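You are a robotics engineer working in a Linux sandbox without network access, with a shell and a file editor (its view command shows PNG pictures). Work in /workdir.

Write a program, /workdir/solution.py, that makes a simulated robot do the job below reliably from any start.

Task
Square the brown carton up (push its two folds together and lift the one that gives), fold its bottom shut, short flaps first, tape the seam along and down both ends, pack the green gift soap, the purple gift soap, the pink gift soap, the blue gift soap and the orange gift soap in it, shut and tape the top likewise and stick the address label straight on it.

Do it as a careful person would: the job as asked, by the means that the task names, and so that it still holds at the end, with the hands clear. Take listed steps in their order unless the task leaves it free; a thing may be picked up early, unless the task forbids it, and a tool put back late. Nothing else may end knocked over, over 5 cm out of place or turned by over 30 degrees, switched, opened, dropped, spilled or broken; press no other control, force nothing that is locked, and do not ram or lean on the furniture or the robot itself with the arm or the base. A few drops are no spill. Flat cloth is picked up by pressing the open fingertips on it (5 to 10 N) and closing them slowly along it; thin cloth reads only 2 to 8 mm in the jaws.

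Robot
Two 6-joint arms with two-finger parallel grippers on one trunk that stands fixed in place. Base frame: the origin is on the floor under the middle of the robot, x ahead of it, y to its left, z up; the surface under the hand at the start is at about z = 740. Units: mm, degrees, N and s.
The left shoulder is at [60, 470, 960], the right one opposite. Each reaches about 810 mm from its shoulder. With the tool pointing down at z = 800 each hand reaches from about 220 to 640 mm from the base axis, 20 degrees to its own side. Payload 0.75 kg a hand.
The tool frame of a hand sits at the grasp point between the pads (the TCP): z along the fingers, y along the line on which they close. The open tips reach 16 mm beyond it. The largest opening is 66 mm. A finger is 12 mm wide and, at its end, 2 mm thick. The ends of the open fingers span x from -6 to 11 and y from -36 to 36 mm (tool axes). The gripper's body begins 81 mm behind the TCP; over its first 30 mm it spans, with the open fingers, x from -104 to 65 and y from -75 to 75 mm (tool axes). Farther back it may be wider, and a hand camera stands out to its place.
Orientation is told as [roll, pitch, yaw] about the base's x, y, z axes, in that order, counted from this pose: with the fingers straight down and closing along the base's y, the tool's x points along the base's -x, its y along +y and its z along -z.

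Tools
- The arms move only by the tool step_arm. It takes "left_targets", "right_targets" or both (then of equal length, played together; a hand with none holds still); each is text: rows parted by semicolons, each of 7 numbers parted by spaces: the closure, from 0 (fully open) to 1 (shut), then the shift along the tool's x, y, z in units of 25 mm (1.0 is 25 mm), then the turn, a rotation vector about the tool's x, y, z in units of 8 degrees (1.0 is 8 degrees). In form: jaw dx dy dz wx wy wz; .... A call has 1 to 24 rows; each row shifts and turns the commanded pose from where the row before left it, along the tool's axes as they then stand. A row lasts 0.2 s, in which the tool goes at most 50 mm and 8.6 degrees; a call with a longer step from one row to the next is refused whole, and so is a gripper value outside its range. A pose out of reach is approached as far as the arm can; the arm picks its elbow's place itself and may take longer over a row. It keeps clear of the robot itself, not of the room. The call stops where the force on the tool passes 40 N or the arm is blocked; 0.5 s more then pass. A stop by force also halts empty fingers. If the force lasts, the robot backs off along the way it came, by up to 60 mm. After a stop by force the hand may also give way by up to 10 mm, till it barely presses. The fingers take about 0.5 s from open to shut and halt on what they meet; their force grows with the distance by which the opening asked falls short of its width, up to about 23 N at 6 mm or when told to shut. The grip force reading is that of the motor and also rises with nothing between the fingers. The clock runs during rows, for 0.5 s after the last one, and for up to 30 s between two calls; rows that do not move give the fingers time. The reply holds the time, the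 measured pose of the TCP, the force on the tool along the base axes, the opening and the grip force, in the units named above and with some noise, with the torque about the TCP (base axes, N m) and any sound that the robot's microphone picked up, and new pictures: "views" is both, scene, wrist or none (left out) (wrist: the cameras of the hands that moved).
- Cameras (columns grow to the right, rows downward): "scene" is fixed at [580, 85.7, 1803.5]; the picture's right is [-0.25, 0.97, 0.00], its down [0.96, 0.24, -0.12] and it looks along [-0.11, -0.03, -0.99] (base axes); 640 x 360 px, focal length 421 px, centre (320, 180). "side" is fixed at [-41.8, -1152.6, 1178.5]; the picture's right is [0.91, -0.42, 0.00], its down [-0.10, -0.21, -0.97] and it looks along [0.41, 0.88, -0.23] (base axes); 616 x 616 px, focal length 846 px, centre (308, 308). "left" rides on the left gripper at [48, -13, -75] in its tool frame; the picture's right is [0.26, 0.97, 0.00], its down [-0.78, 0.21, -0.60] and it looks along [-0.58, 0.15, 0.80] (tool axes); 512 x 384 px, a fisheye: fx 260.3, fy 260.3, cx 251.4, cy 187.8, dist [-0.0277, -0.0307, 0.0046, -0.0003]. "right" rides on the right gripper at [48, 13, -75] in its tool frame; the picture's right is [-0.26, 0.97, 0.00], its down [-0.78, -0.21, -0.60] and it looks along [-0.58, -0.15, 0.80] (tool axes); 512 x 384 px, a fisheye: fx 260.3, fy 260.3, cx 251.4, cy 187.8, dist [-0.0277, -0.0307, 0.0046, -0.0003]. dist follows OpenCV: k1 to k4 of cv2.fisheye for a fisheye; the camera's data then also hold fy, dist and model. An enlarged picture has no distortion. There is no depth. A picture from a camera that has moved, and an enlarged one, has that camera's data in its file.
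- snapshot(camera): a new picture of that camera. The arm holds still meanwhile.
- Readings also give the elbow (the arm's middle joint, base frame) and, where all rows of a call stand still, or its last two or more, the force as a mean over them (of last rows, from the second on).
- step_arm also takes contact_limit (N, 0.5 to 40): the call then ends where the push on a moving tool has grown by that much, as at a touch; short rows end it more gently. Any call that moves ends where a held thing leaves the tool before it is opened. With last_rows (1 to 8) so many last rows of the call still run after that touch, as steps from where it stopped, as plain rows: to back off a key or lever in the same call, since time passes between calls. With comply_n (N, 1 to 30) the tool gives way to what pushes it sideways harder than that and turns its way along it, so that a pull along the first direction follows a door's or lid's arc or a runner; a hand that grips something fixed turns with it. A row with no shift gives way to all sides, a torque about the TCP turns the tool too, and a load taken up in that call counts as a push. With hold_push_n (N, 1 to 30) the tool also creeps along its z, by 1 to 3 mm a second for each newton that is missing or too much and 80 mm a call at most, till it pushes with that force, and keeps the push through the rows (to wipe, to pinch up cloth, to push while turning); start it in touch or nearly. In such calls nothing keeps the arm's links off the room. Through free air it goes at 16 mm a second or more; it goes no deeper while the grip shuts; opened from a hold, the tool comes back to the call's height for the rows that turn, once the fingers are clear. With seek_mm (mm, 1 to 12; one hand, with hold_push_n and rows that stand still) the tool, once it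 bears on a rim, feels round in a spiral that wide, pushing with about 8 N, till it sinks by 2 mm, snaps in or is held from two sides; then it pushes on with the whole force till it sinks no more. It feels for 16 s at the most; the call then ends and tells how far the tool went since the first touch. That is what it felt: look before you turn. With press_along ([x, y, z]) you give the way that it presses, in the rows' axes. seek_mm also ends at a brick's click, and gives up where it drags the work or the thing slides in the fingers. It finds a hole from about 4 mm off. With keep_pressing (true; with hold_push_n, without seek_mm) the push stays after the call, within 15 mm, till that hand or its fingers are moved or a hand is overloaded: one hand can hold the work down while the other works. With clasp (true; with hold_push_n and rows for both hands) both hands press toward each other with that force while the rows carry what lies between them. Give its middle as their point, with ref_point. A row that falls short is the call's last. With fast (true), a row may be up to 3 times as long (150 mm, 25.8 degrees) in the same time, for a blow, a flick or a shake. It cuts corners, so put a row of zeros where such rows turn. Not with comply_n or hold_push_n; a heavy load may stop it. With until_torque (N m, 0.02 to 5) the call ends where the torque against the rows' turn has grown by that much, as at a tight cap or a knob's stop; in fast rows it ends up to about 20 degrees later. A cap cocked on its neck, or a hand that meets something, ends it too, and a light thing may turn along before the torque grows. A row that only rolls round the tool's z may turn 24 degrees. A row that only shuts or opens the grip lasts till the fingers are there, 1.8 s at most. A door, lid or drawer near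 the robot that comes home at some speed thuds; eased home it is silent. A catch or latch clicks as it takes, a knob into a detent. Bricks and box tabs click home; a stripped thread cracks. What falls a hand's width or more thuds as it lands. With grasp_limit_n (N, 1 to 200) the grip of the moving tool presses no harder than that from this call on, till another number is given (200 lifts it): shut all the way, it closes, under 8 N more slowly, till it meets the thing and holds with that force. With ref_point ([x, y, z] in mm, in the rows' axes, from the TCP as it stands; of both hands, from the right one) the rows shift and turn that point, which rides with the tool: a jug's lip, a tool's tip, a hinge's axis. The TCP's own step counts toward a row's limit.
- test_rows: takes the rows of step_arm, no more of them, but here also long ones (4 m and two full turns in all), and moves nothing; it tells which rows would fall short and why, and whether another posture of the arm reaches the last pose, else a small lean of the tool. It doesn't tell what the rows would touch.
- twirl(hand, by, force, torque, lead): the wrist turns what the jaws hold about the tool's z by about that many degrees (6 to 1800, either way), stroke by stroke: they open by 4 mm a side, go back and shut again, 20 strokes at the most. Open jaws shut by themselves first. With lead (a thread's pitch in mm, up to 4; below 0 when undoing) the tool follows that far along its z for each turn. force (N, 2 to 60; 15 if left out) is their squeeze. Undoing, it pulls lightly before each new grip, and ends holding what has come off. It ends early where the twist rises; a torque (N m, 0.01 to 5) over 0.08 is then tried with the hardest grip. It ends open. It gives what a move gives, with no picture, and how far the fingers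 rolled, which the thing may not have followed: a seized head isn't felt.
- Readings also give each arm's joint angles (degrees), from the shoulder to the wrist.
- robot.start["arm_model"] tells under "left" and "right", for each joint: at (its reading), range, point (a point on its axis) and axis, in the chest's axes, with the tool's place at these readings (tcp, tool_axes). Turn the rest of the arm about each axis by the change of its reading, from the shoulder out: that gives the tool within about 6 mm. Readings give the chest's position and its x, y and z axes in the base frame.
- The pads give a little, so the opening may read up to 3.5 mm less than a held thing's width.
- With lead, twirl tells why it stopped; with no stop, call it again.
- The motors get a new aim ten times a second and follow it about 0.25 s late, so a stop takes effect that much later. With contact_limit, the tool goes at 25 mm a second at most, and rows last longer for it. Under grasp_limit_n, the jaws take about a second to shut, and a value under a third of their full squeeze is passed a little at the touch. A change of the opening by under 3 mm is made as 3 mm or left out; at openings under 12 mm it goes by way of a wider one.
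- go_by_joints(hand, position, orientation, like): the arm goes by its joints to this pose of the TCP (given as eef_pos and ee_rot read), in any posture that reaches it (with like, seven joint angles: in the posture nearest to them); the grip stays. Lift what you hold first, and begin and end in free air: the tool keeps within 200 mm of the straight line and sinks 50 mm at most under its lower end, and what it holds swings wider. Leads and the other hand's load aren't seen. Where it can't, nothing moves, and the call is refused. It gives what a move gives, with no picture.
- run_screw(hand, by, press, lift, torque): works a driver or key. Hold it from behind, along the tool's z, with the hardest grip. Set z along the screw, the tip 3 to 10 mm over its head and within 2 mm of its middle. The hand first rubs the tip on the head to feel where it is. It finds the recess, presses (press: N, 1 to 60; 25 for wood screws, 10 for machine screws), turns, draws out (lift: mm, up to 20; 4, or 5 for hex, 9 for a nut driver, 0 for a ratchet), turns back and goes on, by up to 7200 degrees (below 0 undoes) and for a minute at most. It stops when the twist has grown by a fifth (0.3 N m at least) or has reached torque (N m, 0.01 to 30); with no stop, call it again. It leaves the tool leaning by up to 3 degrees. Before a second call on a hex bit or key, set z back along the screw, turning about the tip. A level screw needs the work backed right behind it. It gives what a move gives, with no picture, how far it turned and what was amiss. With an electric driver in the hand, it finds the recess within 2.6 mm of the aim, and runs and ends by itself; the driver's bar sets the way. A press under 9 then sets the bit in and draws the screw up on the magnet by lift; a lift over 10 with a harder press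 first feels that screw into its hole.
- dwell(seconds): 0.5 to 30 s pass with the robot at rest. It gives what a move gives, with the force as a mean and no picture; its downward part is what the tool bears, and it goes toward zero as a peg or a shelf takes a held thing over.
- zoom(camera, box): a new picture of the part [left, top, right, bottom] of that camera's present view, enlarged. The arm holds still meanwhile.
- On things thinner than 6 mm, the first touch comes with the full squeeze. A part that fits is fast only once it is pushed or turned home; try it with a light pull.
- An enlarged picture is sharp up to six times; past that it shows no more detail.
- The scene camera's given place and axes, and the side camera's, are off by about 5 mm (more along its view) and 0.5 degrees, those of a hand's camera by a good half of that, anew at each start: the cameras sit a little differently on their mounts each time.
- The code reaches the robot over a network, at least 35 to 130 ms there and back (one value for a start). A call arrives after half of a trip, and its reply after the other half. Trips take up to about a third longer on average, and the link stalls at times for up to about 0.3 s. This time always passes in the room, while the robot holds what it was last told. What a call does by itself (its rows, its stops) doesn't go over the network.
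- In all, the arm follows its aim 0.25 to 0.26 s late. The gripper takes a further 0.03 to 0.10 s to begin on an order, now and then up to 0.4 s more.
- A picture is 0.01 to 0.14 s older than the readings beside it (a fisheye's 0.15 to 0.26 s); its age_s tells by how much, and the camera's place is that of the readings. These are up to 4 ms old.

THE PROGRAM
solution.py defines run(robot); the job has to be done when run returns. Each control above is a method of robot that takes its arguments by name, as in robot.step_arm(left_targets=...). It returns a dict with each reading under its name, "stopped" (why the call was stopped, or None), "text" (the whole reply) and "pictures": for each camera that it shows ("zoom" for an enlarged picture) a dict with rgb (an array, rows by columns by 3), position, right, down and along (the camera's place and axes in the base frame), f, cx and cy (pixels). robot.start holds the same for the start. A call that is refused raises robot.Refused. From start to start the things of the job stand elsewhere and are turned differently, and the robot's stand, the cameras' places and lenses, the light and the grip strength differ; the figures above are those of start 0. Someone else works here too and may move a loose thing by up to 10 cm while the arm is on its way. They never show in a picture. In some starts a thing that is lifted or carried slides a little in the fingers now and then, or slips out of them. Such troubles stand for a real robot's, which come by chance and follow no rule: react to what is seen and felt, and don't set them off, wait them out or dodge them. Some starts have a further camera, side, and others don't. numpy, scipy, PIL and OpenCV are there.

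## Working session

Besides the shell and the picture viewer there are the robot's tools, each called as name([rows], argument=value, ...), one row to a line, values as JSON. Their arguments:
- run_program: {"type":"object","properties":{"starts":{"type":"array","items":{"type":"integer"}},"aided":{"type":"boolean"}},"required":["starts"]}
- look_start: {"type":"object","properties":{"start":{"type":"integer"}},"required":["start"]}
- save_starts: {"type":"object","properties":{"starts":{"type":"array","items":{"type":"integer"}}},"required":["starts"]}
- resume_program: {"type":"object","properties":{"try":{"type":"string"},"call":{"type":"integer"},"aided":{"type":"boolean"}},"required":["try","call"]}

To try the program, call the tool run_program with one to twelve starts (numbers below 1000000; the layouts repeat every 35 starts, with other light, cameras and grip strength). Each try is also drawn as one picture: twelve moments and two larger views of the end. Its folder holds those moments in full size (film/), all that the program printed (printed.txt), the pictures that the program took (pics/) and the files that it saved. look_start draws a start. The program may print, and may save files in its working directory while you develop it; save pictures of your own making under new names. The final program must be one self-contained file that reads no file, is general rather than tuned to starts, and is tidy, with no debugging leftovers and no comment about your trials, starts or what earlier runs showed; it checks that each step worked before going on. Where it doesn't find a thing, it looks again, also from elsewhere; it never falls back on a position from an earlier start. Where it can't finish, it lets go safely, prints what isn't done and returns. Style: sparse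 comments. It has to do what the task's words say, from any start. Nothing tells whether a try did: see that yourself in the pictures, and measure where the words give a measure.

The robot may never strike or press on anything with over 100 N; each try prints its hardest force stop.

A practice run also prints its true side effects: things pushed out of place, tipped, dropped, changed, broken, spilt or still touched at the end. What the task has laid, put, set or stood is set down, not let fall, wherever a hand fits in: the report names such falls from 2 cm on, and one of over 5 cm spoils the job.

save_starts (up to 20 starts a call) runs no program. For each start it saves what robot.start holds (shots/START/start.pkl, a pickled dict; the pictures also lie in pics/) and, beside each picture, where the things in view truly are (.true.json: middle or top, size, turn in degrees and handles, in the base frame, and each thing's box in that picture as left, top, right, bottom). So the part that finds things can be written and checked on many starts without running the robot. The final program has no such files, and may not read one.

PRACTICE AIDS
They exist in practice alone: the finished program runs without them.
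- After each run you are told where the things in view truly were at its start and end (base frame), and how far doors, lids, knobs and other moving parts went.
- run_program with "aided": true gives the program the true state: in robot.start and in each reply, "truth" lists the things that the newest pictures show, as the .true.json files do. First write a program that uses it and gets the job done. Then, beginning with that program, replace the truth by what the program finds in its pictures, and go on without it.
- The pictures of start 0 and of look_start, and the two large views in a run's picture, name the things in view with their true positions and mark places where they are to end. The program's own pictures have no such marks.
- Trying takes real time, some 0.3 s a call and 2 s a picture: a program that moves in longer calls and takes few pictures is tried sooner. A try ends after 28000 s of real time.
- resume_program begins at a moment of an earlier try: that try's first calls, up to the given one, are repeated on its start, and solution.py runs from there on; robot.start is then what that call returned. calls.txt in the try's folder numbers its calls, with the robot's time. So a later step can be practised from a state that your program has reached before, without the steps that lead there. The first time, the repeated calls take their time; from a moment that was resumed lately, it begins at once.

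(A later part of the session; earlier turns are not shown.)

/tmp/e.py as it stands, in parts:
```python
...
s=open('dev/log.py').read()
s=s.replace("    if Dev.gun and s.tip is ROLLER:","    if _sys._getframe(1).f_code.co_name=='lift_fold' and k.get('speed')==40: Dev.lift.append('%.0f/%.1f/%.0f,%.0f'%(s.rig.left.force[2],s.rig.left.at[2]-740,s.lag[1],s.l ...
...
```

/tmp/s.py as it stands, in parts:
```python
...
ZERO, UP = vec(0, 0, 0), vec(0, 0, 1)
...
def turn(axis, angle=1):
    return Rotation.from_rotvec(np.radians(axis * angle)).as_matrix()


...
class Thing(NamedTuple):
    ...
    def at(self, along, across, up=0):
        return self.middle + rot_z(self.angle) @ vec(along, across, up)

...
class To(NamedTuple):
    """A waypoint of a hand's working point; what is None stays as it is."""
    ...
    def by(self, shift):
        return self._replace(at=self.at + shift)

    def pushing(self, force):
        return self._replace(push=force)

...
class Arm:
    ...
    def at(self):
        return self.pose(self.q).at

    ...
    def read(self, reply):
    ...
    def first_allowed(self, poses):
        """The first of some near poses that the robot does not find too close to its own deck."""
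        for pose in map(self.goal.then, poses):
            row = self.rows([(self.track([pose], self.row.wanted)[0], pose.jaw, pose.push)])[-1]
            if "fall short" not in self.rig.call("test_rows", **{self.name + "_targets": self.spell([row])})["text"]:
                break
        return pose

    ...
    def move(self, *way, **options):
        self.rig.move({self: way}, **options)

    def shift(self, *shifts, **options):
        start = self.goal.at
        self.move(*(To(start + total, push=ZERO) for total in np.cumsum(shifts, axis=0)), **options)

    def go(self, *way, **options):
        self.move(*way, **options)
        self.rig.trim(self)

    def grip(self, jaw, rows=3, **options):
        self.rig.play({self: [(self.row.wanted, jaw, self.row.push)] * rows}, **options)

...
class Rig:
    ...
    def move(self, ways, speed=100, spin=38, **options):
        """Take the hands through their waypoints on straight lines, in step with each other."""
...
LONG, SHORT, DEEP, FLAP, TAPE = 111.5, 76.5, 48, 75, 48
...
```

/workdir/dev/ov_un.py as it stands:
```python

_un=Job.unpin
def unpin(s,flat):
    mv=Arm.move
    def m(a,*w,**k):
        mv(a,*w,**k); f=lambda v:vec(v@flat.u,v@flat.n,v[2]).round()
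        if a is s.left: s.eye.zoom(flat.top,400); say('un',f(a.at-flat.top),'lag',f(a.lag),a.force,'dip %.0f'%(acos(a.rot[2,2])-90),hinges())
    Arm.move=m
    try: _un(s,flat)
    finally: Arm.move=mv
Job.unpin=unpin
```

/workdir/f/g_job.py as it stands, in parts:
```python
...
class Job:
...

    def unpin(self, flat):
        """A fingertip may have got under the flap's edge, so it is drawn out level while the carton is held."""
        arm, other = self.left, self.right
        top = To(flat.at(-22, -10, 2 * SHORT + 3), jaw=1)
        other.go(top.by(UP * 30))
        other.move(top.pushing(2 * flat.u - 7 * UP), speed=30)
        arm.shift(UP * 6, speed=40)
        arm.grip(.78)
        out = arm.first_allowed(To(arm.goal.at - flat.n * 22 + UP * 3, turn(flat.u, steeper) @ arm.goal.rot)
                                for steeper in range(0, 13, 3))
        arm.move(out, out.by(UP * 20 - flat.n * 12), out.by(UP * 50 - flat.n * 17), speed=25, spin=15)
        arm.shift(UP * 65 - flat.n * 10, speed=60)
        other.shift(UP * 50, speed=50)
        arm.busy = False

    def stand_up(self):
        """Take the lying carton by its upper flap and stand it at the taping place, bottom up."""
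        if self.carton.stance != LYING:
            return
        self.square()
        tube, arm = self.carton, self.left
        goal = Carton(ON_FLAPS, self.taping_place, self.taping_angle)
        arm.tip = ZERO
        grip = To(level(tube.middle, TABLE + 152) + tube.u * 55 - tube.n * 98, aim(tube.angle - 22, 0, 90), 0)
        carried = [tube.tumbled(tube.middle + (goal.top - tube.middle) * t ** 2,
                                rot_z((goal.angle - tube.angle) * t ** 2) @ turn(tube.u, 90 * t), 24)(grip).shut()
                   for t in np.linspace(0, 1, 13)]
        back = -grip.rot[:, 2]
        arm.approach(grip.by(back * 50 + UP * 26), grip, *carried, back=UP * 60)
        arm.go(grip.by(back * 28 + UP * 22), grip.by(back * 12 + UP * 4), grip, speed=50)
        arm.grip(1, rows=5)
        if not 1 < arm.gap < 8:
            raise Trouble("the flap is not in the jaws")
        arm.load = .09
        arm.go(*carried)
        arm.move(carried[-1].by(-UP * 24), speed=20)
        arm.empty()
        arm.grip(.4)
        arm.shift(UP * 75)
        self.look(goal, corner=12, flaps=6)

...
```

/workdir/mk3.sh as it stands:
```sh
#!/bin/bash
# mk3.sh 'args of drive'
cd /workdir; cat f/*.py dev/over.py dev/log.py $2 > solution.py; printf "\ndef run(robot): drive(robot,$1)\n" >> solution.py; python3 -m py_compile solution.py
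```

```bash
cd /workdir; for s in 220 211 219; do echo == $s; sed -n '/end pin/,$p' runs/164_start$s/log.txt | grep -v NOTE | cut -c1-230 | head -30; done; ls runs/164_start220/pics | head -50
```

```text
== 220
#97 end pin lz744
#98 look lying [475 -30  -1   2   0   0   0   0] moved [ 3 -1  0] true-est [-3.3 -3.2 -1.1] w2 b[0 0 -0 0] t[? ? 0 ?]
#115 felt right 16.0/4 15.0/4 15.0/4 13.4/5 11.5/4 9.7/5 9.0/5 7.4/4 6.3/6 4.1/4 4.1/4 3.7/11
#128 FORCE r 29 [-13. -19.  17.] [42. 29. 98. 65. 35. -1.] ['square', 'lift_fold_', 'lift_fold']
#131 lift dip43 14/4.2 18/3.6/-0,-2 18/3.6/0,-1 18/3.6/-2,-2 17/3.6/-2,-2 16/3.6/-3,-2 17/3.6/-4,-2 17/3.6/-5,-3 18/3.6/-4,-5 16/3.6/-5,-5 19/3.6/-2,-13
#136 un [ -18. -114.    8.] lag [-5. -3.  3.] [2.8, -9.4, -9.7] dip 42 w95 b[2 0 3 -0] t[? ? ? 0]
#139 STOP stopped in row 17 (left hand): the force on the tool passed its limit at 40 N (t
#139 FORCE l 11 [-2. 10.  1.] [ 77.  57.  64. -53.  67.  18.] ['unpin', 'unpin', 'm']
#139 TROUBLE stopped in row 17 (left hand): the force on the tool passed its limit at 40 N (the readings are from after the stop); the commanded pose is now the me ['square:1335', 'unpin:2249', 'unpin:1445', 'm:2246'] l[341. -34. 
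#141 w96 b[1 0 10 -0] t[-1 ? ? 0]
#143 STOP stopped in row 7 (left hand): the force on the tool passed its limit at 40 N (th
#143 FORCE l 7 [ 1. -7.  0.] [ 79.  52.  65. -50.  73.  14.] ['let_go', 'shift']
Trying again: stopped in row 17 (left hand): the force on the tool passed its limit at 40 N (the readings are from after the stop); the commanded pose is now the measured one
#149 look lying [447 -18   2  95  -1  -3 -24  25] moved [-28  13   3] true-est [-11.4   4.5   0.5] w93 b[1 0 1 -0] t[? ? ? 0]
#149 == 2 stand it bottom up t250 real224
#158 gap 2.3 N 32.6 lag [-0.3  1.2 -3.1]
#168 look on its [ 377 -102   49   89   -2   -1   -1    2] moved [-8  3  0] true-est [-3.3 -3.1 -1. ] -2 w88 b[1 0 1 -0] t[? ? ? 0]
#168 DONE t307 real262
== 211
#101 end pin lz746
#102 look lying [461 -13   0   2   0   0   0   0] moved [ 4 -1  0] true-est [  3.8 -10.8  -1.1] w2 b[-0 -0 -0 0] t[? ? 0 ?]
#117 felt right 16.6/4 15.2/4 14.2/5 11.7/4 10.3/5 8.9/4 7.5/4 5.6/4 4.7/5 3.5/5 2.3/4 1.7/9
#134 lift dip43 4/5.9 5/5.9/1,0 6/5.9/1,0 6/5.9/-2,-2 5/5.9/-3,-1 5/5.9/-4,-1 5/5.9/-4,-1 4/5.9/-5,-2 5/5.9/-5,-3 5/5.9/-5,-4 3/5.8/-3,-11
#140 un [ -21. -117.   11.] lag [-3. -1.  1.] [4.8, -22.2, -9.3] dip 41 w94 b[2 -0 -0 -1] t[-0 ? ? 0]
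#155 un [ -23. -140.   16.] lag [ -1. -17.  49.] [3.5, -21.2, -9.2] dip 40 w94 b[2 -0 0 -1] t[-0 ? ? 0]
#162 un [ -23. -140.   16.] lag [ -1. -27. 114.] [3.2, -20.8, -9.5] dip 40 w94 b[2 -0 0 -1] t[-0 ? ? 0]
#167 look lying [464  -4   0  91   0   0   0   0] moved [3 9 1] true-est [  4.3 -12.8   0.1] w93 b[2 -0 0 -1] t[-0 ? ? 0]
#167 == 2 stand it bottom up t256 real211
#174 gap 2.4 N 33.2 lag [ 0.4  2.6 -1.9]
#184 look on its [ 363 -103   50   90   -3    0   -1    1] moved [-3  2  0] true-est [ 3.2 -8.6 -1. ] -1 w89 b[2 -0 0 0] t[? ? ? 0]
#184 DONE t297 real242
== 219
#119 end pin lz743
#120 look lying [475  63  -1   2   0   0   0   0] moved [2 0 0] true-est [-10.    2.4  -1.1] w? b[? 0 -0 0] t[? 0 0 0]
#138 felt right 16.9/3 14.7/6 13.5/5 12.0/4 9.9/4 7.5/4 5.9/4 5.7/4 3.1/6 1.5/6 -0.1/4 -0.6/6 -0.6/10
#155 lift dip42 14/3.5 15/3.4/-1,1 15/3.4/-2,-1 15/3.4/-3,-0 15/3.4/-4,-0 15/3.4/-4,0 15/3.4/-5,-1 14/3.4/-6,-2 15/3.4/-10,-7 15/3.4/-13,-12 15/3.4/-14,-13
#161 un [ -22. -116.   10.] lag [-2. -0. -1.] [2.1, -6.0, -7.2] dip 41 w87 b[1 1 -0 -1] t[-0 0 0 0]
#165 un [ -26. -156.   64.] lag [ 2.  0. -1.] [3.8, -12.2, -7.9] dip 41 w87 b[1 1 0 -1] t[-0 ? ? 0]
#167 un [ -25. -165.  129.] lag [ 1. -0. -1.] [0.6, -0.8, -6.4] dip 41 w87 b[1 1 0 -1] t[-0 ? ? 0]
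#171 look lying [475  62  -1  87   0   0   0   0] moved [ 0 -1  0] true-est [-11.3   2.5  -0. ] w86 b[1 1 0 -1] t[-0 ? ? 0]
#171 == 2 stand it bottom up t277 real220
#178 gap 2.3 N 33.4 lag [-0.5  1.  -1.3]
#188 look on its [419 -75  47  87  -1   0  -3   1] moved [-1  3 -1] true-est [-9.6  2.1 -1. ] -4 w85 b[1 1 0 -1] t[? ? ? 0]
#188 DONE t316 real250
000_left.json
000_left.png
000_right.json
000_right.png
000_scene.json
000_scene.png
000_side.json
000_side.png
009_zoom.json
009_zoom.png
013_zoom.json
013_zoom.png
019_zoom.json
019_zoom.png
023_zoom.json
023_zoom.png
027_zoom.json
027_zoom.png
034_zoom.json
034_zoom.png
038_zoom.json
038_zoom.png
044_zoom.json
044_zoom.png
048_zoom.json
048_zoom.png
052_zoom.json
052_zoom.png
055_zoom.json
055_zoom.png
056_zoom.json
056_zoom.png
057_zoom.json
057_zoom.png
058_scene.json
058_scene.png
059_zoom.json
059_zoom.png
089_zoom.json
089_zoom.png
121_zoom.json
121_zoom.png
164_zoom.json
164_zoom.png
169_zoom.json
169_zoom.png
170_scene.json
170_scene.png
179_zoom.json
179_zoom.png
```

```bash
cd /workdir; ls runs | tail -12; sed -n '/end pin/,$p' runs/163_start219/log.txt | grep -v NOTE | cut -c1-230 | head -30; cat dev/log.py; cat dev/over.py | head -80
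```

```text
162_start215
162_start217
162_start218
162_start219
162_start220
163_start219
164_start198
164_start208
164_start211
164_start212
164_start219
164_start220

# ---- development logging
import io as _io, sys as _sys
def fresh(k,age=1): t=Dev.truth.get(k); return t if t and Dev.n-t['n']<age else None
def true_middle():
    for a,b in (('brown carton','back wall'),('left wall','right wall')):
        if fresh(a,4) and fresh(b,4):
            p,q=vec(*Dev.truth[a]['centre']),vec(*Dev.truth[b]['centre']); return (p+q)/2,p-q,a[0]
    return None,None,None
def hinges():
    K=('right wall','right bottom flap','left bottom flap','front bottom flap','back bottom flap','right top flap','left top flap','front top flap','back top flap')
    v=[f"{Dev.truth[k]['now']:.0f}" if fresh(k,4) else '?' for k in K]; return f"w{v[0]} b[{' '.join(v[1:5])}] t[{' '.join(v[5:])}]"
def say(*a): print(f'#{Dev.n}',*a)
_look=Job.look
def look(s,*expected,**k):
    Dev.tag='look '+Dev.step; e=expected[0] if expected else s.carton; Dev.meta=dict(stance=e.stance,state=e.state,freedom=k,error=s.eye.error)
    c=_look(s,*expected,**k); m,d,w=true_middle(); Dev.meta=None; Dev.tag=Dev.step; err=''
    if m is not None:
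        Dev.off=m-c.middle; err=f'true-est {Dev.off}'
        if abs(d[2])<20 and norm(d)>100 and c.stance!=LYING: err+=f' {wrap(bearing(d)-c.angle,90):.0f}'
    say('look',c.stance[:6],c.state.round().astype(int),'moved',(c.state-e.state)[:3].round().astype(int),err,hinges()); return c
Job.look=look
def peek(job,point,span):
    "a picture for me only"
    side=job.rig.robot_pictures.get('side')
    if side is None: return job.eye.zoom(point,span)
    p=Picture(side); h=min(span*p.scale(point)/2,308); m=np.clip(p.pixel(point),h,616-h); job.rig.call('zoom',camera='side',box=[int(v) for v in (*m-h,*m+h)])
def true_gun(arm):
    g=fresh('red tape gun')
    if not g: return None,None
    hp=vec(*g['handles'][0]); d=vec(*g['centre'])-hp; G0=arm.rot@Dev.held.axes
    def f(r):
        G=turn(r)@G0; return np.r_[G@vec(93.5,17.5,0)-d,2*(acos(G[2,2])-g['tilt']),.03*r]
    G=turn(least_squares(f,ZERO+.01).x)@G0
    return hp+G@vec(232.5,-33,0),G
_move=Arm.move
def move(s,*w,**k):
    _move(s,*w,**k)
    if Dev.zs is not None: Dev.zs.append('%.1f/%.0f'%(s.at[2]-740,Dev.r[s.name+'_force'][2]))
    if _sys._getframe(1).f_code.co_name=='lift_fold' and k.get('speed')==40: Dev.lift.append('%.0f/%.1f/%.0f,%.0f'%(s.rig.left.force[2],s.rig.left.at[2]-740,s.lag[1],s.lag[2]))
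    if Dev.gun and norm(s.tip)>100:
        j=Dev.job; b=j.carton; peek(j,s.at+UP*40,380); X,G=true_gun(s); f=lambda v:vec(v@b.u,v@b.n,v[2])
        say('gun goal',f(s.goal.at-b.top).round(),'read',f(s.at-b.top).round(),'F%.0f g%.1f'%(norm(s.row.push),s.gap),*(() if X is None else ('true',f(X-Dev.off*vec(1,1,0)-b.top).round(),'tool',((X-Dev.off*vec(1,1,0)-s.at)@s.rot).round(),'tilt %.0f lean %.0f swing %.0f'%(atan(-f(G[:,0])[0],-G[2,0]),acos(G[2,2])-90,wrap(bearing(G[:,2])-b.angle+180)))))
Arm.move=move
_feel=Arm.feel
def feel(s,*a,**k):
    Dev.zs=[]
    try: x=_feel(s,*a,**k); return x
    finally: say('felt',s.name,' '.join(Dev.zs)); Dev.zs=None
Dev.zs=None
Arm.feel=feel
_grip=Arm.grip
def grip(s,jaw,*a,**k):
    _grip(s,jaw,*a,**k)
    if jaw==1: say('gap',s.gap,'N',Dev.r[s.name+'_finger_force'],'lag',s.lag)
Arm.grip=grip
_follow=Rig.follow
def follow(s,ways,**k):
    n=Dev.n; _follow(s,ways,**k); b=s.carton; f=lambda v:vec(v@b.u,v@b.n,v[2]).round()
    if Dev.peek: peek(Dev.job,b.top+UP*30,420)
    say('followed',Dev.n-n,*[f'{a.name[0]} at {f(a.at-b.top)} lag {f(a.lag)} push {f(a.row.push)}' for a in ways],*([hinges()] if Dev.peek else []))
Rig.follow=follow
def traced(name):
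    f=getattr(Job,name)
    def g(s,*a,**k):
        r=f(s,*a,**k); say('end',name,*[f'{x.name[0]}z{x.at[2]:.0f}' for x in s.rig.arms if x.busy]); return r
    setattr(Job,name,g)
for _n in 'pin hold_shut take_gun put_gun'.split(): traced(_n)
class _P(_pk.Pickler):
    def persistent_id(s,o):
        if o is Dev.robot: return 'robot'
        if isinstance(o,type) and globals().get(o.__name__) is o and o.__module__==Job.__module__: return o.__name__
class _U(_pk.Unpickler):
    def persistent_load(s,i): return Dev.robot if i=='robot' else globals()[i]
Dev.after=lambda i,job:None; Dev.start=int(_os.getcwd().split('_start')[1]); Dev.peek=False; Dev.step=''; Dev.gun=False; Dev.off=ZERO
def drive(robot,resume=None,last=99,peeks=False):
    "resume=(run folder, step index)"
    Dev.robot=robot; first=0; Dev.troubles=0; Dev.tb=Dev.t=robot.start['time_s']; Dev.peek=peeks
    if resume:
        import glob
        first=resume[1]; Dev.n,Dev.off,job=_U(open(glob.glob(f"/workdir/runs/{resume[0]}_start{_os.getcwd().split('_start')[1]}/ck{first}.pkl")[0],'rb')).load()
        for a in job.rig.arms: a.read(robot.start)
        job.carton=job.rig.carton
    else:
        job=Job(robot); job.rig.robot_pictures=robot.start['pictures']
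    Dev.job=job
    for i,(name,step) in list(enumerate(job.steps()))[first:last+1]:
        _P(open(f'ck{i}.pkl','wb')).dump((Dev.n,Dev.off,job)); Dev.step=Dev.tag=name; say('==',i,name,f't{Dev.t:.0f} real{_tm.time()-Dev.t0:.0f}')
        def told():
            if Dev.t-Dev.tb>2700 or Dev.troubles>6: raise RuntimeError('cap')
            try: return step()
            except Trouble as e:
                Dev.troubles+=1; say('TROUBLE',str(e)[:150],[f'{f.name}:{f.lineno}' for f in _tb.extract_tb(e.__traceback__)[1:5]],*[f'{a.name[0]}{a.at.round()} gap{a.gap}' for a in job.rig.arms])
                try: peek(job,job.carton.middle,600); job.eye.overview(); say(hinges())
                except Exception: pass
                raise
        try: job.attempt(told)
        except Exception as e:
            say('FAILED',repr(e),[f'{f.name}:{f.lineno}' for f in _tb.extract_tb(e.__traceback__)[1:6]])
            try: peek(job,job.carton.middle,600); job.eye.overview(); say(hinges())
            except Exception: pass
            return
        Dev.after(i,job)
        if i==0: say('zero',job.left.zero,job.right.zero,'bounds',round(job.edge),round(job.right_bound),round(job.left_bound),job.rig.card,'n',len(job.eye.sights))
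    say('DONE',f't{Dev.t:.0f} real{_tm.time()-Dev.t0:.0f}')


_refined=refined
def refined(picture,thing,shape,*a,**k):
    r=_refined(picture,thing,shape,*a,**k)
    if picture.place[2]<1300 and len(a)==2 and a[0]>10: say('glance',None if r is None else ((r.middle-thing.middle)[:2].round(),round(r.angle-thing.angle)))
    return r
_tp=taped_part
def taped_part(*a): r=_tp(*a); say('taped %.2f'%r); return r
_rt=Job.run_tape
def run_tape(s,gun,ends): _rt(s,gun,ends); say('ends',ends)
Job.run_tape=run_tape
_fl=find_label
def find_label(picture,near,*a):
    r=_fl(picture,near,*a); say('label',r and ((r.middle-near)[:2].round(),round(r.angle-(a[1] if len(a)>1 else 0),1))); return r

_lf=Job.lift_fold
def lift_fold_(s,f):
    Dev.lift=['dip%.0f %.0f/%.1f'%(acos(s.left.rot[2,2])-90,s.left.force[2],s.left.at[2]-740)]
    try: _lf(s,f)
    finally: say('lift',*Dev.lift)
Job.lift_fold=lift_fold_

_bel=Gun.believe
def believe(s,st): Dev.held=s; _bel(s,st)
Gun.believe=believe
def gun_line(g):
    s,b=g.arm,g.box; X,G=true_gun(s); f=lambda v:vec(v@b.u,v@b.n,v[2])
    out=['goal',f(s.goal.at-b.top).round(),'read',f(s.at-b.top).round(),'F%.0f g%.1f'%(norm(s.row.push),s.gap)]
    if X is not None: out+=['true',f(X-Dev.off*vec(1,1,0)-b.top).round(),Rotation.from_matrix(s.rot.T@G@GUN_IN_HAND.T).as_euler('yzx',True).round(),'tls %.0f %.0f %.0f'%(atan(-f(G[:,0])[0],-G[2,0]),acos(G[2,2])-90,wrap(bearing(G[:,2])-b.angle+180))]
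    return out
_see=Gun.see
def see(s,face):
    Dev.meta=dict(q=s.arm.q,zero=s.arm.zero,error=s.eye.error,box=s.box.state,off=Dev.off,prior=s.state); Dev.tag='gun'; Dev.score=0
    try: r=_see(s,face)
    finally: Dev.meta=None; Dev.tag=Dev.step
    say('see',face,s.state.round(),'%.2f'%Dev.score,*gun_line(s)); return r
Gun.see=see
_fit=Edges.fit
def fit_(s,*a): r=_fit(s,*a); Dev.score=r[1]; return r
Edges.fit=fit_
_st=Gun.stroke
def stroke(s,*a):
    k=len(s.sounds); r=_st(s,*a); n=s.sounds[k:].count('rip'); peek(Dev.job,s.arm.at+UP*40,380); say('stroke',a,r,n,*gun_line(s)); return r
Gun.stroke=stroke

_hs=Job.hold_short_flaps
def hold_short_flaps(s):
    _hs(s); b=s.carton; s.eye.zoom(b.top,380); s.eye.glance(s.right); t=fresh('inside',3)
    say('wedge',((s.right.at-b.top)@b.u).round(),(s.right.at-b.top)[2].round(),'carton moved u',t and ((vec(*t['top'])-Dev.off-b.top)@b.u).round(),hinges())
Job.hold_short_flaps=hold_short_flaps
# ---- development overlay (not part of the final program)
import pickle as _pk, os as _os, json as _js, time as _tm, traceback as _tb
np.set_printoptions(precision=1, suppress=True, linewidth=170)
class Dev:
    r=None; n=0; truth={}; t=0; t0=_tm.time(); tag=''; meta=None
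_LOG=open('log.txt','w',buffering=1); import builtins as _bi
def print(*a): _bi.print(*a,file=_LOG)
_call=Rig.call
def _logged(self,tool,**k):
    Dev.n+=1; f=getattr(self.robot,tool)
    class P:
        Refused=self.robot.Refused
        def __getattr__(s,name):
            def g(**kw):
                r=f(**kw); Dev.t=r.get('time_s',Dev.t); Dev.r=r if 'left_force' in r else Dev.r
                for t in r.get('truth',None) or []: Dev.truth[t['name'].replace('brown carton ','')]=dict(t,t=Dev.t,n=Dev.n)
                for cam,p in (r.get('pictures') or {}).items():
                    _os.makedirs('shot',exist_ok=True)
                    _pk.dump(dict({a:b for a,b in p.items() if a!='rgb'},png=cv2.imencode('.png',p['rgb'][...,::-1])[1],camera=kw.get('camera'),truth=r.get('truth'),tag=Dev.tag,meta=Dev.meta),open(f'shot/{Dev.n:04d}.pkl','wb'))
                for ln in r['text'].split('\n'):
                    if tool not in ('zoom','snapshot','test_rows') and ln.strip() and not ln.startswith(('time_s','left_','right_','chest ','stopped in','stops so far','left joints allow','right joints allow')): print(f'#{Dev.n} NOTE',ln[:150])
                if r['stopped']: print(f'#{Dev.n} STOP',r['stopped'][:80])
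                for h in ('left','right'):
                    if tool=='step_arm' and h+'_targets' in kw and (r['stopped'] or norm(r[h+'_force'])>27): print(f'#{Dev.n} FORCE',h[0],round(norm(r[h+'_force'])),np.round(r[h+'_force']),np.delete(r[h+'_joint angles'],2).round(),[f'{f.name}' for f in _tb.extract_stack()[-12:-3] if f.name not in ('g','move','play','call','told','attempt','drive','run','<lambda>','_logged')][-3:])
                return r
            return g
    robot=self.robot; self.robot=P()
    try: return _call(self,tool,**k)
    finally: self.robot=robot
Rig.call=_loggedsed: can't read runs/163_start219/log.txt: No such file or directory
```

```bash
cd /workdir; python3 - <<'E'
p='f/g_job.py'; s=open(p).read()
a=s.index("    def unpin(self, flat):"); b=s.index("    def stand_up(self):")
new='''    def unpin(self, flat):
        """The flap's edge may cling to a fingertip, so the hand leaves it bit by bit while the carton is held."""
        arm, other = self.left, self.right
        top, hold = To(flat.at(-22, -10, 2 * SHORT + 3), jaw=1), 2 * flat.u - 10 * UP
        other.go(top.by(UP * 30))
        other.move(top.pushing(hold), speed=30)
        arm.shift(UP * 6, speed=40)
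        arm.grip(.78)
        start, stops = arm.goal, 0
        for back, up in ((8, 1), (15, 2), (20, 4), (20, 14), (20, 26), (20, 38), (20, 50), (21, 64), (23, 80), (30, 115)):
            try:
                arm.move(arm.first_allowed(To(start.at - flat.n * back + UP * up, turn(flat.u, steeper) @ start.rot)
                                           for steeper in range(0, 13, 3)), To(), speed=30, spin=15)
            except Trouble:
                stops += 1
                if stops > 2:
                    raise
                other.move(top.pushing(hold), To(), speed=30)
        other.shift(UP * 50, speed=50)
        arm.busy = False

'''
open(p,'w').write(s[:a]+new+s[b:])
E
sed -i 's/s.eye.zoom(flat.top,400); say/(s.eye.zoom(flat.top,400) if 10<a.at[2]-740<20 or 40<a.at[2]-740<52 or 68<a.at[2]-740<80 else 0); say/' dev/ov_un.py
./mk3.sh "last=2" dev/ov_un.py; nproc
```

```text
2
```

run_program(starts=[220,211,208,219,215,212], aided=true)

```text
start 220: the program ran to its end; ended at 317 s after 184 calls; force stops 4, the hardest at 40 N; side effects: none; picture: runs/165_start220/film.png
truly, at the start (base frame, mm): brown carton middle [453.0, -69.0, 742.0], turned -92.0 degrees; green gift soap middle [342.0, 292.0, 764.0], turned -90.0 degrees; brown carton inside top [413.0, -68.0, 818.0], turned -92.0 degrees; purple gift soap middle [336.0, 183.0, 764.0], turned -97.0 degrees; pink gift soap middle [427.0, 288.0, 764.0], turned -95.0 degrees; blue gift soap middle [421.0, 178.0, 764.0], turned -88.0 degrees; orange gift soap middle [509.0, 229.0, 764.0], turned -91.0 degrees; address label middle [366.0, -528.0, 824.0], turned -90.0 degrees; soap board middle [424.0, 233.0, 744.0], turned -93.0 degrees; brown carton left bottom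 flap middle [374.0, -31.0, 748.0], turned to 0.0 degrees (shut 90.0, open 0.0); brown carton left wall middle [454.0, -34.0, 748.0], turned to 2.0 degrees (shut 90.0, open 0.0); brown carton front bottom flap middle [369.0, -66.0, 742.0], turned to 0.0 degrees (shut 90.0, open 0.0); brown carton back bottom flap middle [364.0, -216.0, 751.0], turned to 0.0 degrees (shut 90.0, open 0.0); brown carton left top flap middle [534.0, -37.0, 748.0], turned to 0.0 degrees (shut 90.0, open 0.0); brown carton right bottom flap middle [366.0, -251.0, 744.0], turned to -0.0 degrees (shut 90.0, open 0.0); brown carton back wall middle [448.0, -219.0, 751.0], turned to 178.0 degrees (shut 90.0, open 0.0)
truly, at the end (base frame, mm): brown carton middle [317.0, -154.0, 861.0], turned -42.0 degrees; green gift soap middle [342.0, 292.0, 764.0], turned -90.0 degrees; brown carton inside top [368.0, -96.0, 901.0], turned -42.0 degrees; purple gift soap middle [336.0, 183.0, 764.0], turned -97.0 degrees; pink gift soap middle [427.0, 288.0, 764.0], turned -95.0 degrees; blue gift soap middle [421.0, 178.0, 764.0], turned -88.0 degrees; orange gift soap middle [509.0, 229.0, 764.0], turned -91.0 degrees; address label middle [366.0, -528.0, 824.0], turned -90.0 degrees; label feeder middle [392.0, -528.0, 786.0], turned -90.0 degrees; tape board middle [445.0, -462.0, 744.0], turned -90.0 degrees
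truly, parts that move: brown carton left bottom flap turns from 90 (shut) to 0 (open) degrees: 0 at the start, 0 to 0.4 on the way, 0.2 at the end; brown carton left wall turns from 90 (shut) to 0 (open) degrees: 2 at the start, 2 to 135 on the way, 82.1 at the end; brown carton front bottom flap turns from 90 (shut) to 0 (open) degrees: 0 at the start, -3.9 to 12.8 on the way, 0.7 at the end; brown carton back bottom flap turns from 90 (shut) to 0 (open) degrees: 0 at the start, -1.7 to 1 on the way, -0.2 at the end; brown carton left top flap turns from 90 (shut) to 0 (open) degrees: 0 at the start, 0 to 0.5 on the way, 0.5 at the end; brown carton right bottom flap turns from 90 (shut) to 0 (open) degrees: -0 at the start, -0 to 7.7 on the way, 0.8 at the end; brown carton back wall turns from 90 (shut) to 0 (open) degrees: 178 at the start, 45 to 178 on the way, 97.9 at the end; brown carton right wall turns from 90 (shut) to 0 (open) degrees: 2 at the start, 2 to 135 on the way, 82.1 at the end

start 211: the program ran to its end; ended at 301 s after 194 calls; force stops 0; side effects: none; picture: runs/165_start211/film.png
truly, at the start (base frame, mm): brown carton middle [351.0, 13.0, 742.0], turned -88.0 degrees; green gift soap middle [484.0, 169.0, 764.0], turned 5.0 degrees; brown carton inside top [311.0, 12.0, 818.0], turned -88.0 degrees; purple gift soap middle [594.0, 173.0, 764.0], turned -2.0 degrees; pink gift soap middle [481.0, 254.0, 764.0], turned 0.0 degrees; blue gift soap middle [591.0, 258.0, 764.0], turned 7.0 degrees; orange gift soap middle [533.0, 341.0, 764.0], turned 4.0 degrees; address label middle [325.0, -515.0, 824.0], turned -91.0 degrees; brown carton back wall middle [355.0, -137.0, 751.0], turned to 178.0 degrees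 (shut 90.0, open 0.0); brown carton left wall middle [350.0, 48.0, 748.0], turned to 2.0 degrees (shut 90.0, open 0.0); brown carton back bottom flap middle [271.0, -139.0, 751.0], turned to 0.0 degrees (shut 90.0, open 0.0); brown carton front bottom flap middle [267.0, 10.0, 742.0], turned to 0.0 degrees (shut 90.0, open 0.0); brown carton back top flap middle [439.0, -135.0, 751.0], turned to 0.0 degrees (shut 90.0, open 0.0); brown carton left bottom flap middle [270.0, 46.0, 748.0], turned to 0.0 degrees (shut 90.0, open 0.0); brown carton right wall middle [356.0, -173.0, 744.0], turned to 2.0 degrees (shut 90.0, open 0.0); brown carton front top flap middle [435.0, 15.0, 742.0], turned to 0.0 degrees (shut 90.0, open 0.0)
truly, at the end (base frame, mm): brown carton middle [318.0, -174.0, 861.0], turned -41.0 degrees; green gift soap middle [484.0, 169.0, 764.0], turned 5.0 degrees; brown carton inside top [368.0, -116.0, 901.0], turned -41.0 degrees; purple gift soap middle [594.0, 173.0, 764.0], turned -2.0 degrees; pink gift soap middle [481.0, 254.0, 764.0], turned 0.0 degrees; blue gift soap middle [591.0, 258.0, 764.0], turned 7.0 degrees; orange gift soap middle [533.0, 341.0, 764.0], turned 4.0 degrees; address label middle [325.0, -515.0, 824.0], turned -91.0 degrees; label feeder middle [351.0, -515.0, 786.0], turned -91.0 degrees
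truly, parts that move: brown carton back wall turns from 90 (shut) to 0 (open) degrees: 178 at the start, 45 to 178 on the way, 90 at the end; brown carton left wall turns from 90 (shut) to 0 (open) degrees: 2 at the start, 2 to 135 on the way, 90 at the end; brown carton back bottom flap turns from 90 (shut) to 0 (open) degrees: 0 at the start, -1.8 to 1.7 on the way, -0.1 at the end; brown carton front bottom flap turns from 90 (shut) to 0 (open) degrees: 0 at the start, -5 to 0.1 on the way, 0.1 at the end; brown carton back top flap turns from 90 (shut) to 0 (open) degrees: 0 at the start, 0 to 0 on the way, 0 at the end; brown carton left bottom flap turns from 90 (shut) to 0 (open) degrees: 0 at the start, 0 to 0.4 on the way, 0.4 at the end; brown carton right wall turns from 90 (shut) to 0 (open) degrees: 2 at the start, 2 to 135 on the way, 90 at the end; brown carton front top flap turns from 90 (shut) to 0 (open) degrees: 0 at the start, 0 to 0.5 on the way, 0.5 at the end

start 208: the program ran to its end; ended at 379 s after 221 calls; force stops 0; side effects: none; picture: runs/165_start208/film.png
truly, at the start (base frame, mm): brown carton middle [475.0, 168.0, 742.0], turned -76.0 degrees; green gift soap middle [422.0, 378.0, 764.0], turned -2.0 degrees; brown carton inside top [436.0, 159.0, 818.0], turned -76.0 degrees; purple gift soap middle [532.0, 369.0, 764.0], turned -9.0 degrees; pink gift soap middle [429.0, 463.0, 764.0], turned -7.0 degrees; blue gift soap middle [539.0, 454.0, 764.0], turned 0.0 degrees; orange gift soap middle [491.0, 543.0, 764.0], turned -3.0 degrees; address label middle [416.0, -311.0, 824.0], turned -90.0 degrees; brown carton back bottom flap middle [430.0, 3.0, 751.0], turned to 0.0 degrees (shut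 90.0, open 0.0); brown carton front bottom flap middle [393.0, 148.0, 742.0], turned to 0.0 degrees (shut 90.0, open 0.0); brown carton back wall middle [511.0, 23.0, 751.0], turned to 178.0 degrees (shut 90.0, open 0.0); brown carton left bottom flap middle [389.0, 183.0, 748.0], turned to 0.0 degrees (shut 90.0, open 0.0); brown carton left wall middle [466.0, 202.0, 748.0], turned to 2.0 degrees (shut 90.0, open 0.0); soap board middle [484.0, 458.0, 744.0], turned -5.0 degrees; brown carton back top flap middle [592.0, 43.0, 751.0], turned to 0.0 degrees (shut 90.0, open 0.0); red tape gun middle [504.0, -185.0, 778.0], turned 0.0 degrees
truly, at the end (base frame, mm): brown carton middle [359.0, -35.0, 861.0], turned -35.0 degrees; green gift soap middle [422.0, 378.0, 764.0], turned -2.0 degrees; brown carton inside top [403.0, 27.0, 901.0], turned -35.0 degrees; purple gift soap middle [532.0, 369.0, 764.0], turned -9.0 degrees; pink gift soap middle [429.0, 463.0, 764.0], turned -7.0 degrees; blue gift soap middle [539.0, 454.0, 764.0], turned 0.0 degrees; orange gift soap middle [491.0, 543.0, 764.0], turned -3.0 degrees; address label middle [416.0, -311.0, 824.0], turned -90.0 degrees
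truly, parts that move: brown carton back bottom flap turns from 90 (shut) to 0 (open) degrees: 0 at the start, -1.6 to 2.9 on the way, -1.1 at the end; brown carton front bottom flap turns from 90 (shut) to 0 (open) degrees: 0 at the start, -5.1 to 1.2 on the way, 1.2 at the end; brown carton back wall turns from 90 (shut) to 0 (open) degrees: 178 at the start, 45 to 178 on the way, 90.4 at the end; brown carton left bottom flap turns from 90 (shut) to 0 (open) degrees: 0 at the start, -0.6 to 0.4 on the way, -0.6 at the end; brown carton left wall turns from 90 (shut) to 0 (open) degrees: 2 at the start, 2 to 135 on the way, 89.6 at the end; brown carton back top flap turns from 90 (shut) to 0 (open) degrees: 0 at the start, 0 to 0.1 on the way, 0.1 at the end; brown carton left top flap turns from 90 (shut) to 0 (open) degrees: 0 at the start, 0 to 0 on the way, 0 at the end; brown carton front top flap turns from 90 (shut) to 0 (open) degrees: 0 at the start, 0 to 2.3 on the way, 1.3 at the end

start 219: the program ran to its end; ended at 320 s after 201 calls; force stops 0; side effects: none; picture: runs/165_start219/film.png
truly, at the start (base frame, mm): brown carton middle [451.0, 45.0, 742.0], turned -80.0 degrees; green gift soap middle [569.0, 422.0, 764.0], turned -177.0 degrees; brown carton inside top [412.0, 38.0, 818.0], turned -80.0 degrees; purple gift soap middle [459.0, 421.0, 764.0], turned 176.0 degrees; pink gift soap middle [569.0, 337.0, 764.0], turned 178.0 degrees; blue gift soap middle [459.0, 336.0, 764.0], turned -175.0 degrees; orange gift soap middle [514.0, 252.0, 764.0], turned -178.0 degrees; address label middle [423.0, -426.0, 824.0], turned -90.0 degrees; brown carton front bottom flap middle [369.0, 31.0, 742.0], turned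 to 0.0 degrees (shut 90.0, open 0.0); brown carton back bottom flap middle [394.0, -117.0, 751.0], turned to 0.0 degrees (shut 90.0, open 0.0); brown carton left bottom flap middle [366.0, 66.0, 748.0], turned to 0.0 degrees (shut 90.0, open 0.0); brown carton back wall middle [477.0, -103.0, 751.0], turned to 178.0 degrees (shut 90.0, open 0.0); brown carton left wall middle [445.0, 80.0, 748.0], turned to 2.0 degrees (shut 90.0, open 0.0); brown carton front top flap middle [534.0, 60.0, 742.0], turned to 0.0 degrees (shut 90.0, open 0.0); brown carton back top flap middle [560.0, -88.0, 751.0], turned to 0.0 degrees (shut 90.0, open 0.0); brown carton left top flap middle [524.0, 94.0, 748.0], turned to 0.0 degrees (shut 90.0, open 0.0)
truly, at the end (base frame, mm): brown carton middle [354.0, -121.0, 861.0], turned -43.0 degrees; green gift soap middle [569.0, 422.0, 764.0], turned -177.0 degrees; brown carton inside top [407.0, -65.0, 901.0], turned -43.0 degrees; purple gift soap middle [459.0, 421.0, 764.0], turned 176.0 degrees; pink gift soap middle [569.0, 337.0, 764.0], turned 178.0 degrees; blue gift soap middle [459.0, 336.0, 764.0], turned -175.0 degrees; orange gift soap middle [514.0, 252.0, 764.0], turned -178.0 degrees; address label middle [423.0, -426.0, 824.0], turned -90.0 degrees
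truly, parts that move: brown carton front bottom flap turns from 90 (shut) to 0 (open) degrees: 0 at the start, 0 to 11.9 on the way, 1.2 at the end; brown carton back bottom flap turns from 90 (shut) to 0 (open) degrees: 0 at the start, -1.6 to 0 on the way, -1.4 at the end; brown carton left bottom flap turns from 90 (shut) to 0 (open) degrees: 0 at the start, -1 to 0.8 on the way, -1 at the end; brown carton back wall turns from 90 (shut) to 0 (open) degrees: 178 at the start, 46.1 to 178 on the way, 101.2 at the end; brown carton left wall turns from 90 (shut) to 0 (open) degrees: 2 at the start, 2 to 133.9 on the way, 78.8 at the end; brown carton front top flap turns from 90 (shut) to 0 (open) degrees: 0 at the start, 0 to 0 on the way, 0 at the end; brown carton back top flap turns from 90 (shut) to 0 (open) degrees: 0 at the start, 0 to 0 on the way, 0 at the end; brown carton left top flap turns from 90 (shut) to 0 (open) degrees: 0 at the start, 0 to 0.2 on the way, 0.2 at the end

start 215: the program ran to its end; ended at 295 s after 190 calls; force stops 0; side effects: none; picture: runs/165_start215/film.png
truly, at the start (base frame, mm): brown carton middle [496.0, 58.0, 742.0], turned -104.0 degrees; green gift soap middle [394.0, 383.0, 764.0], turned -72.0 degrees; brown carton inside top [457.0, 68.0, 818.0], turned -104.0 degrees; purple gift soap middle [423.0, 276.0, 764.0], turned -79.0 degrees; pink gift soap middle [476.0, 405.0, 764.0], turned -77.0 degrees; blue gift soap middle [505.0, 299.0, 764.0], turned -70.0 degrees; orange gift soap middle [572.0, 374.0, 764.0], turned -73.0 degrees; address label middle [421.0, -417.0, 824.0], turned -90.0 degrees; brown carton back bottom flap middle [377.0, -66.0, 751.0], turned to 0.0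 degrees (shut 90.0, open 0.0); brown carton front bottom flap middle [414.0, 79.0, 742.0], turned to 0.0 degrees (shut 90.0, open 0.0); brown carton left bottom flap middle [427.0, 112.0, 748.0], turned to 0.0 degrees (shut 90.0, open 0.0); brown carton back wall middle [459.0, -87.0, 751.0], turned to 178.0 degrees (shut 90.0, open 0.0); soap board middle [490.0, 352.0, 744.0], turned -75.0 degrees; brown carton left wall middle [504.0, 92.0, 748.0], turned to 2.0 degrees (shut 90.0, open 0.0); brown carton back top flap middle [540.0, -108.0, 751.0], turned to 0.0 degrees (shut 90.0, open 0.0); brown carton front top flap middle [577.0, 38.0, 742.0], turned to 0.0 degrees (shut 90.0, open 0.0)
truly, at the end (base frame, mm): brown carton middle [358.0, -126.0, 861.0], turned -40.0 degrees; green gift soap middle [394.0, 383.0, 764.0], turned -72.0 degrees; brown carton inside top [407.0, -67.0, 901.0], turned -40.0 degrees; purple gift soap middle [423.0, 276.0, 764.0], turned -79.0 degrees; pink gift soap middle [476.0, 405.0, 764.0], turned -77.0 degrees; blue gift soap middle [505.0, 299.0, 764.0], turned -70.0 degrees; orange gift soap middle [572.0, 374.0, 764.0], turned -73.0 degrees; address label middle [421.0, -417.0, 824.0], turned -90.0 degrees
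truly, parts that move: brown carton back bottom flap turns from 90 (shut) to 0 (open) degrees: 0 at the start, -1.6 to 1.5 on the way, 0.2 at the end; brown carton front bottom flap turns from 90 (shut) to 0 (open) degrees: 0 at the start, -3.3 to 0 on the way, 0 at the end; brown carton left bottom flap turns from 90 (shut) to 0 (open) degrees: 0 at the start, 0 to 0.4 on the way, 0.4 at the end; brown carton back wall turns from 90 (shut) to 0 (open) degrees: 178 at the start, 45 to 178 on the way, 91.3 at the end; brown carton left wall turns from 90 (shut) to 0 (open) degrees: 2 at the start, 2 to 135 on the way, 88.7 at the end; brown carton back top flap turns from 90 (shut) to 0 (open) degrees: 0 at the start, 0 to 0 on the way, 0 at the end; brown carton front top flap turns from 90 (shut) to 0 (open) degrees: 0 at the start, 0 to 1.5 on the way, 1.3 at the end; brown carton left top flap turns from 90 (shut) to 0 (open) degrees: 0 at the start, 0 to 0 on the way, 0 at the end

start 212: the program ran to its end; ended at 314 s after 189 calls; force stops 0; side effects: none; picture: runs/165_start212/film.png
truly, at the start (base frame, mm): brown carton middle [445.0, 83.0, 742.0], turned -113.0 degrees; green gift soap middle [426.0, 421.0, 764.0], turned -81.0 degrees; brown carton inside top [409.0, 99.0, 818.0], turned -113.0 degrees; purple gift soap middle [437.0, 312.0, 764.0], turned -88.0 degrees; pink gift soap middle [510.0, 431.0, 764.0], turned -86.0 degrees; blue gift soap middle [522.0, 321.0, 764.0], turned -79.0 degrees; orange gift soap middle [601.0, 385.0, 764.0], turned -82.0 degrees; address label middle [410.0, -429.0, 824.0], turned -92.0 degrees; brown carton back wall middle [386.0, -54.0, 751.0], turned to 178.0 degrees (shut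 90.0, open 0.0); brown carton back bottom flap middle [309.0, -21.0, 751.0], turned to 0.0 degrees (shut 90.0, open 0.0); brown carton right bottom flap middle [299.0, -55.0, 744.0], turned to -0.0 degrees (shut 90.0, open 0.0); brown carton back top flap middle [463.0, -87.0, 751.0], turned to 0.0 degrees (shut 90.0, open 0.0); brown carton front bottom flap middle [368.0, 117.0, 742.0], turned to 0.0 degrees (shut 90.0, open 0.0); brown carton left bottom flap middle [386.0, 147.0, 748.0], turned to 0.0 degrees (shut 90.0, open 0.0); brown carton left wall middle [459.0, 116.0, 748.0], turned to 2.0 degrees (shut 90.0, open 0.0); brown carton front top flap middle [522.0, 50.0, 742.0], turned to 0.0 degrees (shut 90.0, open 0.0)
truly, at the end (base frame, mm): brown carton middle [336.0, -143.0, 861.0], turned -40.0 degrees; green gift soap middle [426.0, 421.0, 764.0], turned -81.0 degrees; brown carton inside top [385.0, -84.0, 901.0], turned -40.0 degrees; purple gift soap middle [437.0, 312.0, 764.0], turned -88.0 degrees; pink gift soap middle [510.0, 431.0, 764.0], turned -86.0 degrees; blue gift soap middle [522.0, 321.0, 764.0], turned -79.0 degrees; orange gift soap middle [601.0, 385.0, 764.0], turned -82.0 degrees; address label middle [410.0, -429.0, 824.0], turned -92.0 degrees
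truly, parts that move: brown carton back wall turns from 90 (shut) to 0 (open) degrees: 178 at the start, 45 to 178 on the way, 90.2 at the end; brown carton back bottom flap turns from 90 (shut) to 0 (open) degrees: 0 at the start, -1.6 to 0.9 on the way, -0.3 at the end; brown carton right bottom flap turns from 90 (shut) to 0 (open) degrees: -0 at the start, -0 to 8 on the way, 1.4 at the end; brown carton back top flap turns from 90 (shut) to 0 (open) degrees: 0 at the start, 0 to 0 on the way, 0 at the end; brown carton front bottom flap turns from 90 (shut) to 0 (open) degrees: 0 at the start, -4.2 to 0.1 on the way, 0.1 at the end; brown carton left bottom flap turns from 90 (shut) to 0 (open) degrees: 0 at the start, 0 to 0.4 on the way, 0.3 at the end; brown carton left wall turns from 90 (shut) to 0 (open) degrees: 2 at the start, 2 to 135 on the way, 89.8 at the end; brown carton front top flap turns from 90 (shut) to 0 (open) degrees: 0 at the start, 0 to 1.9 on the way, 1.3 at the end
```

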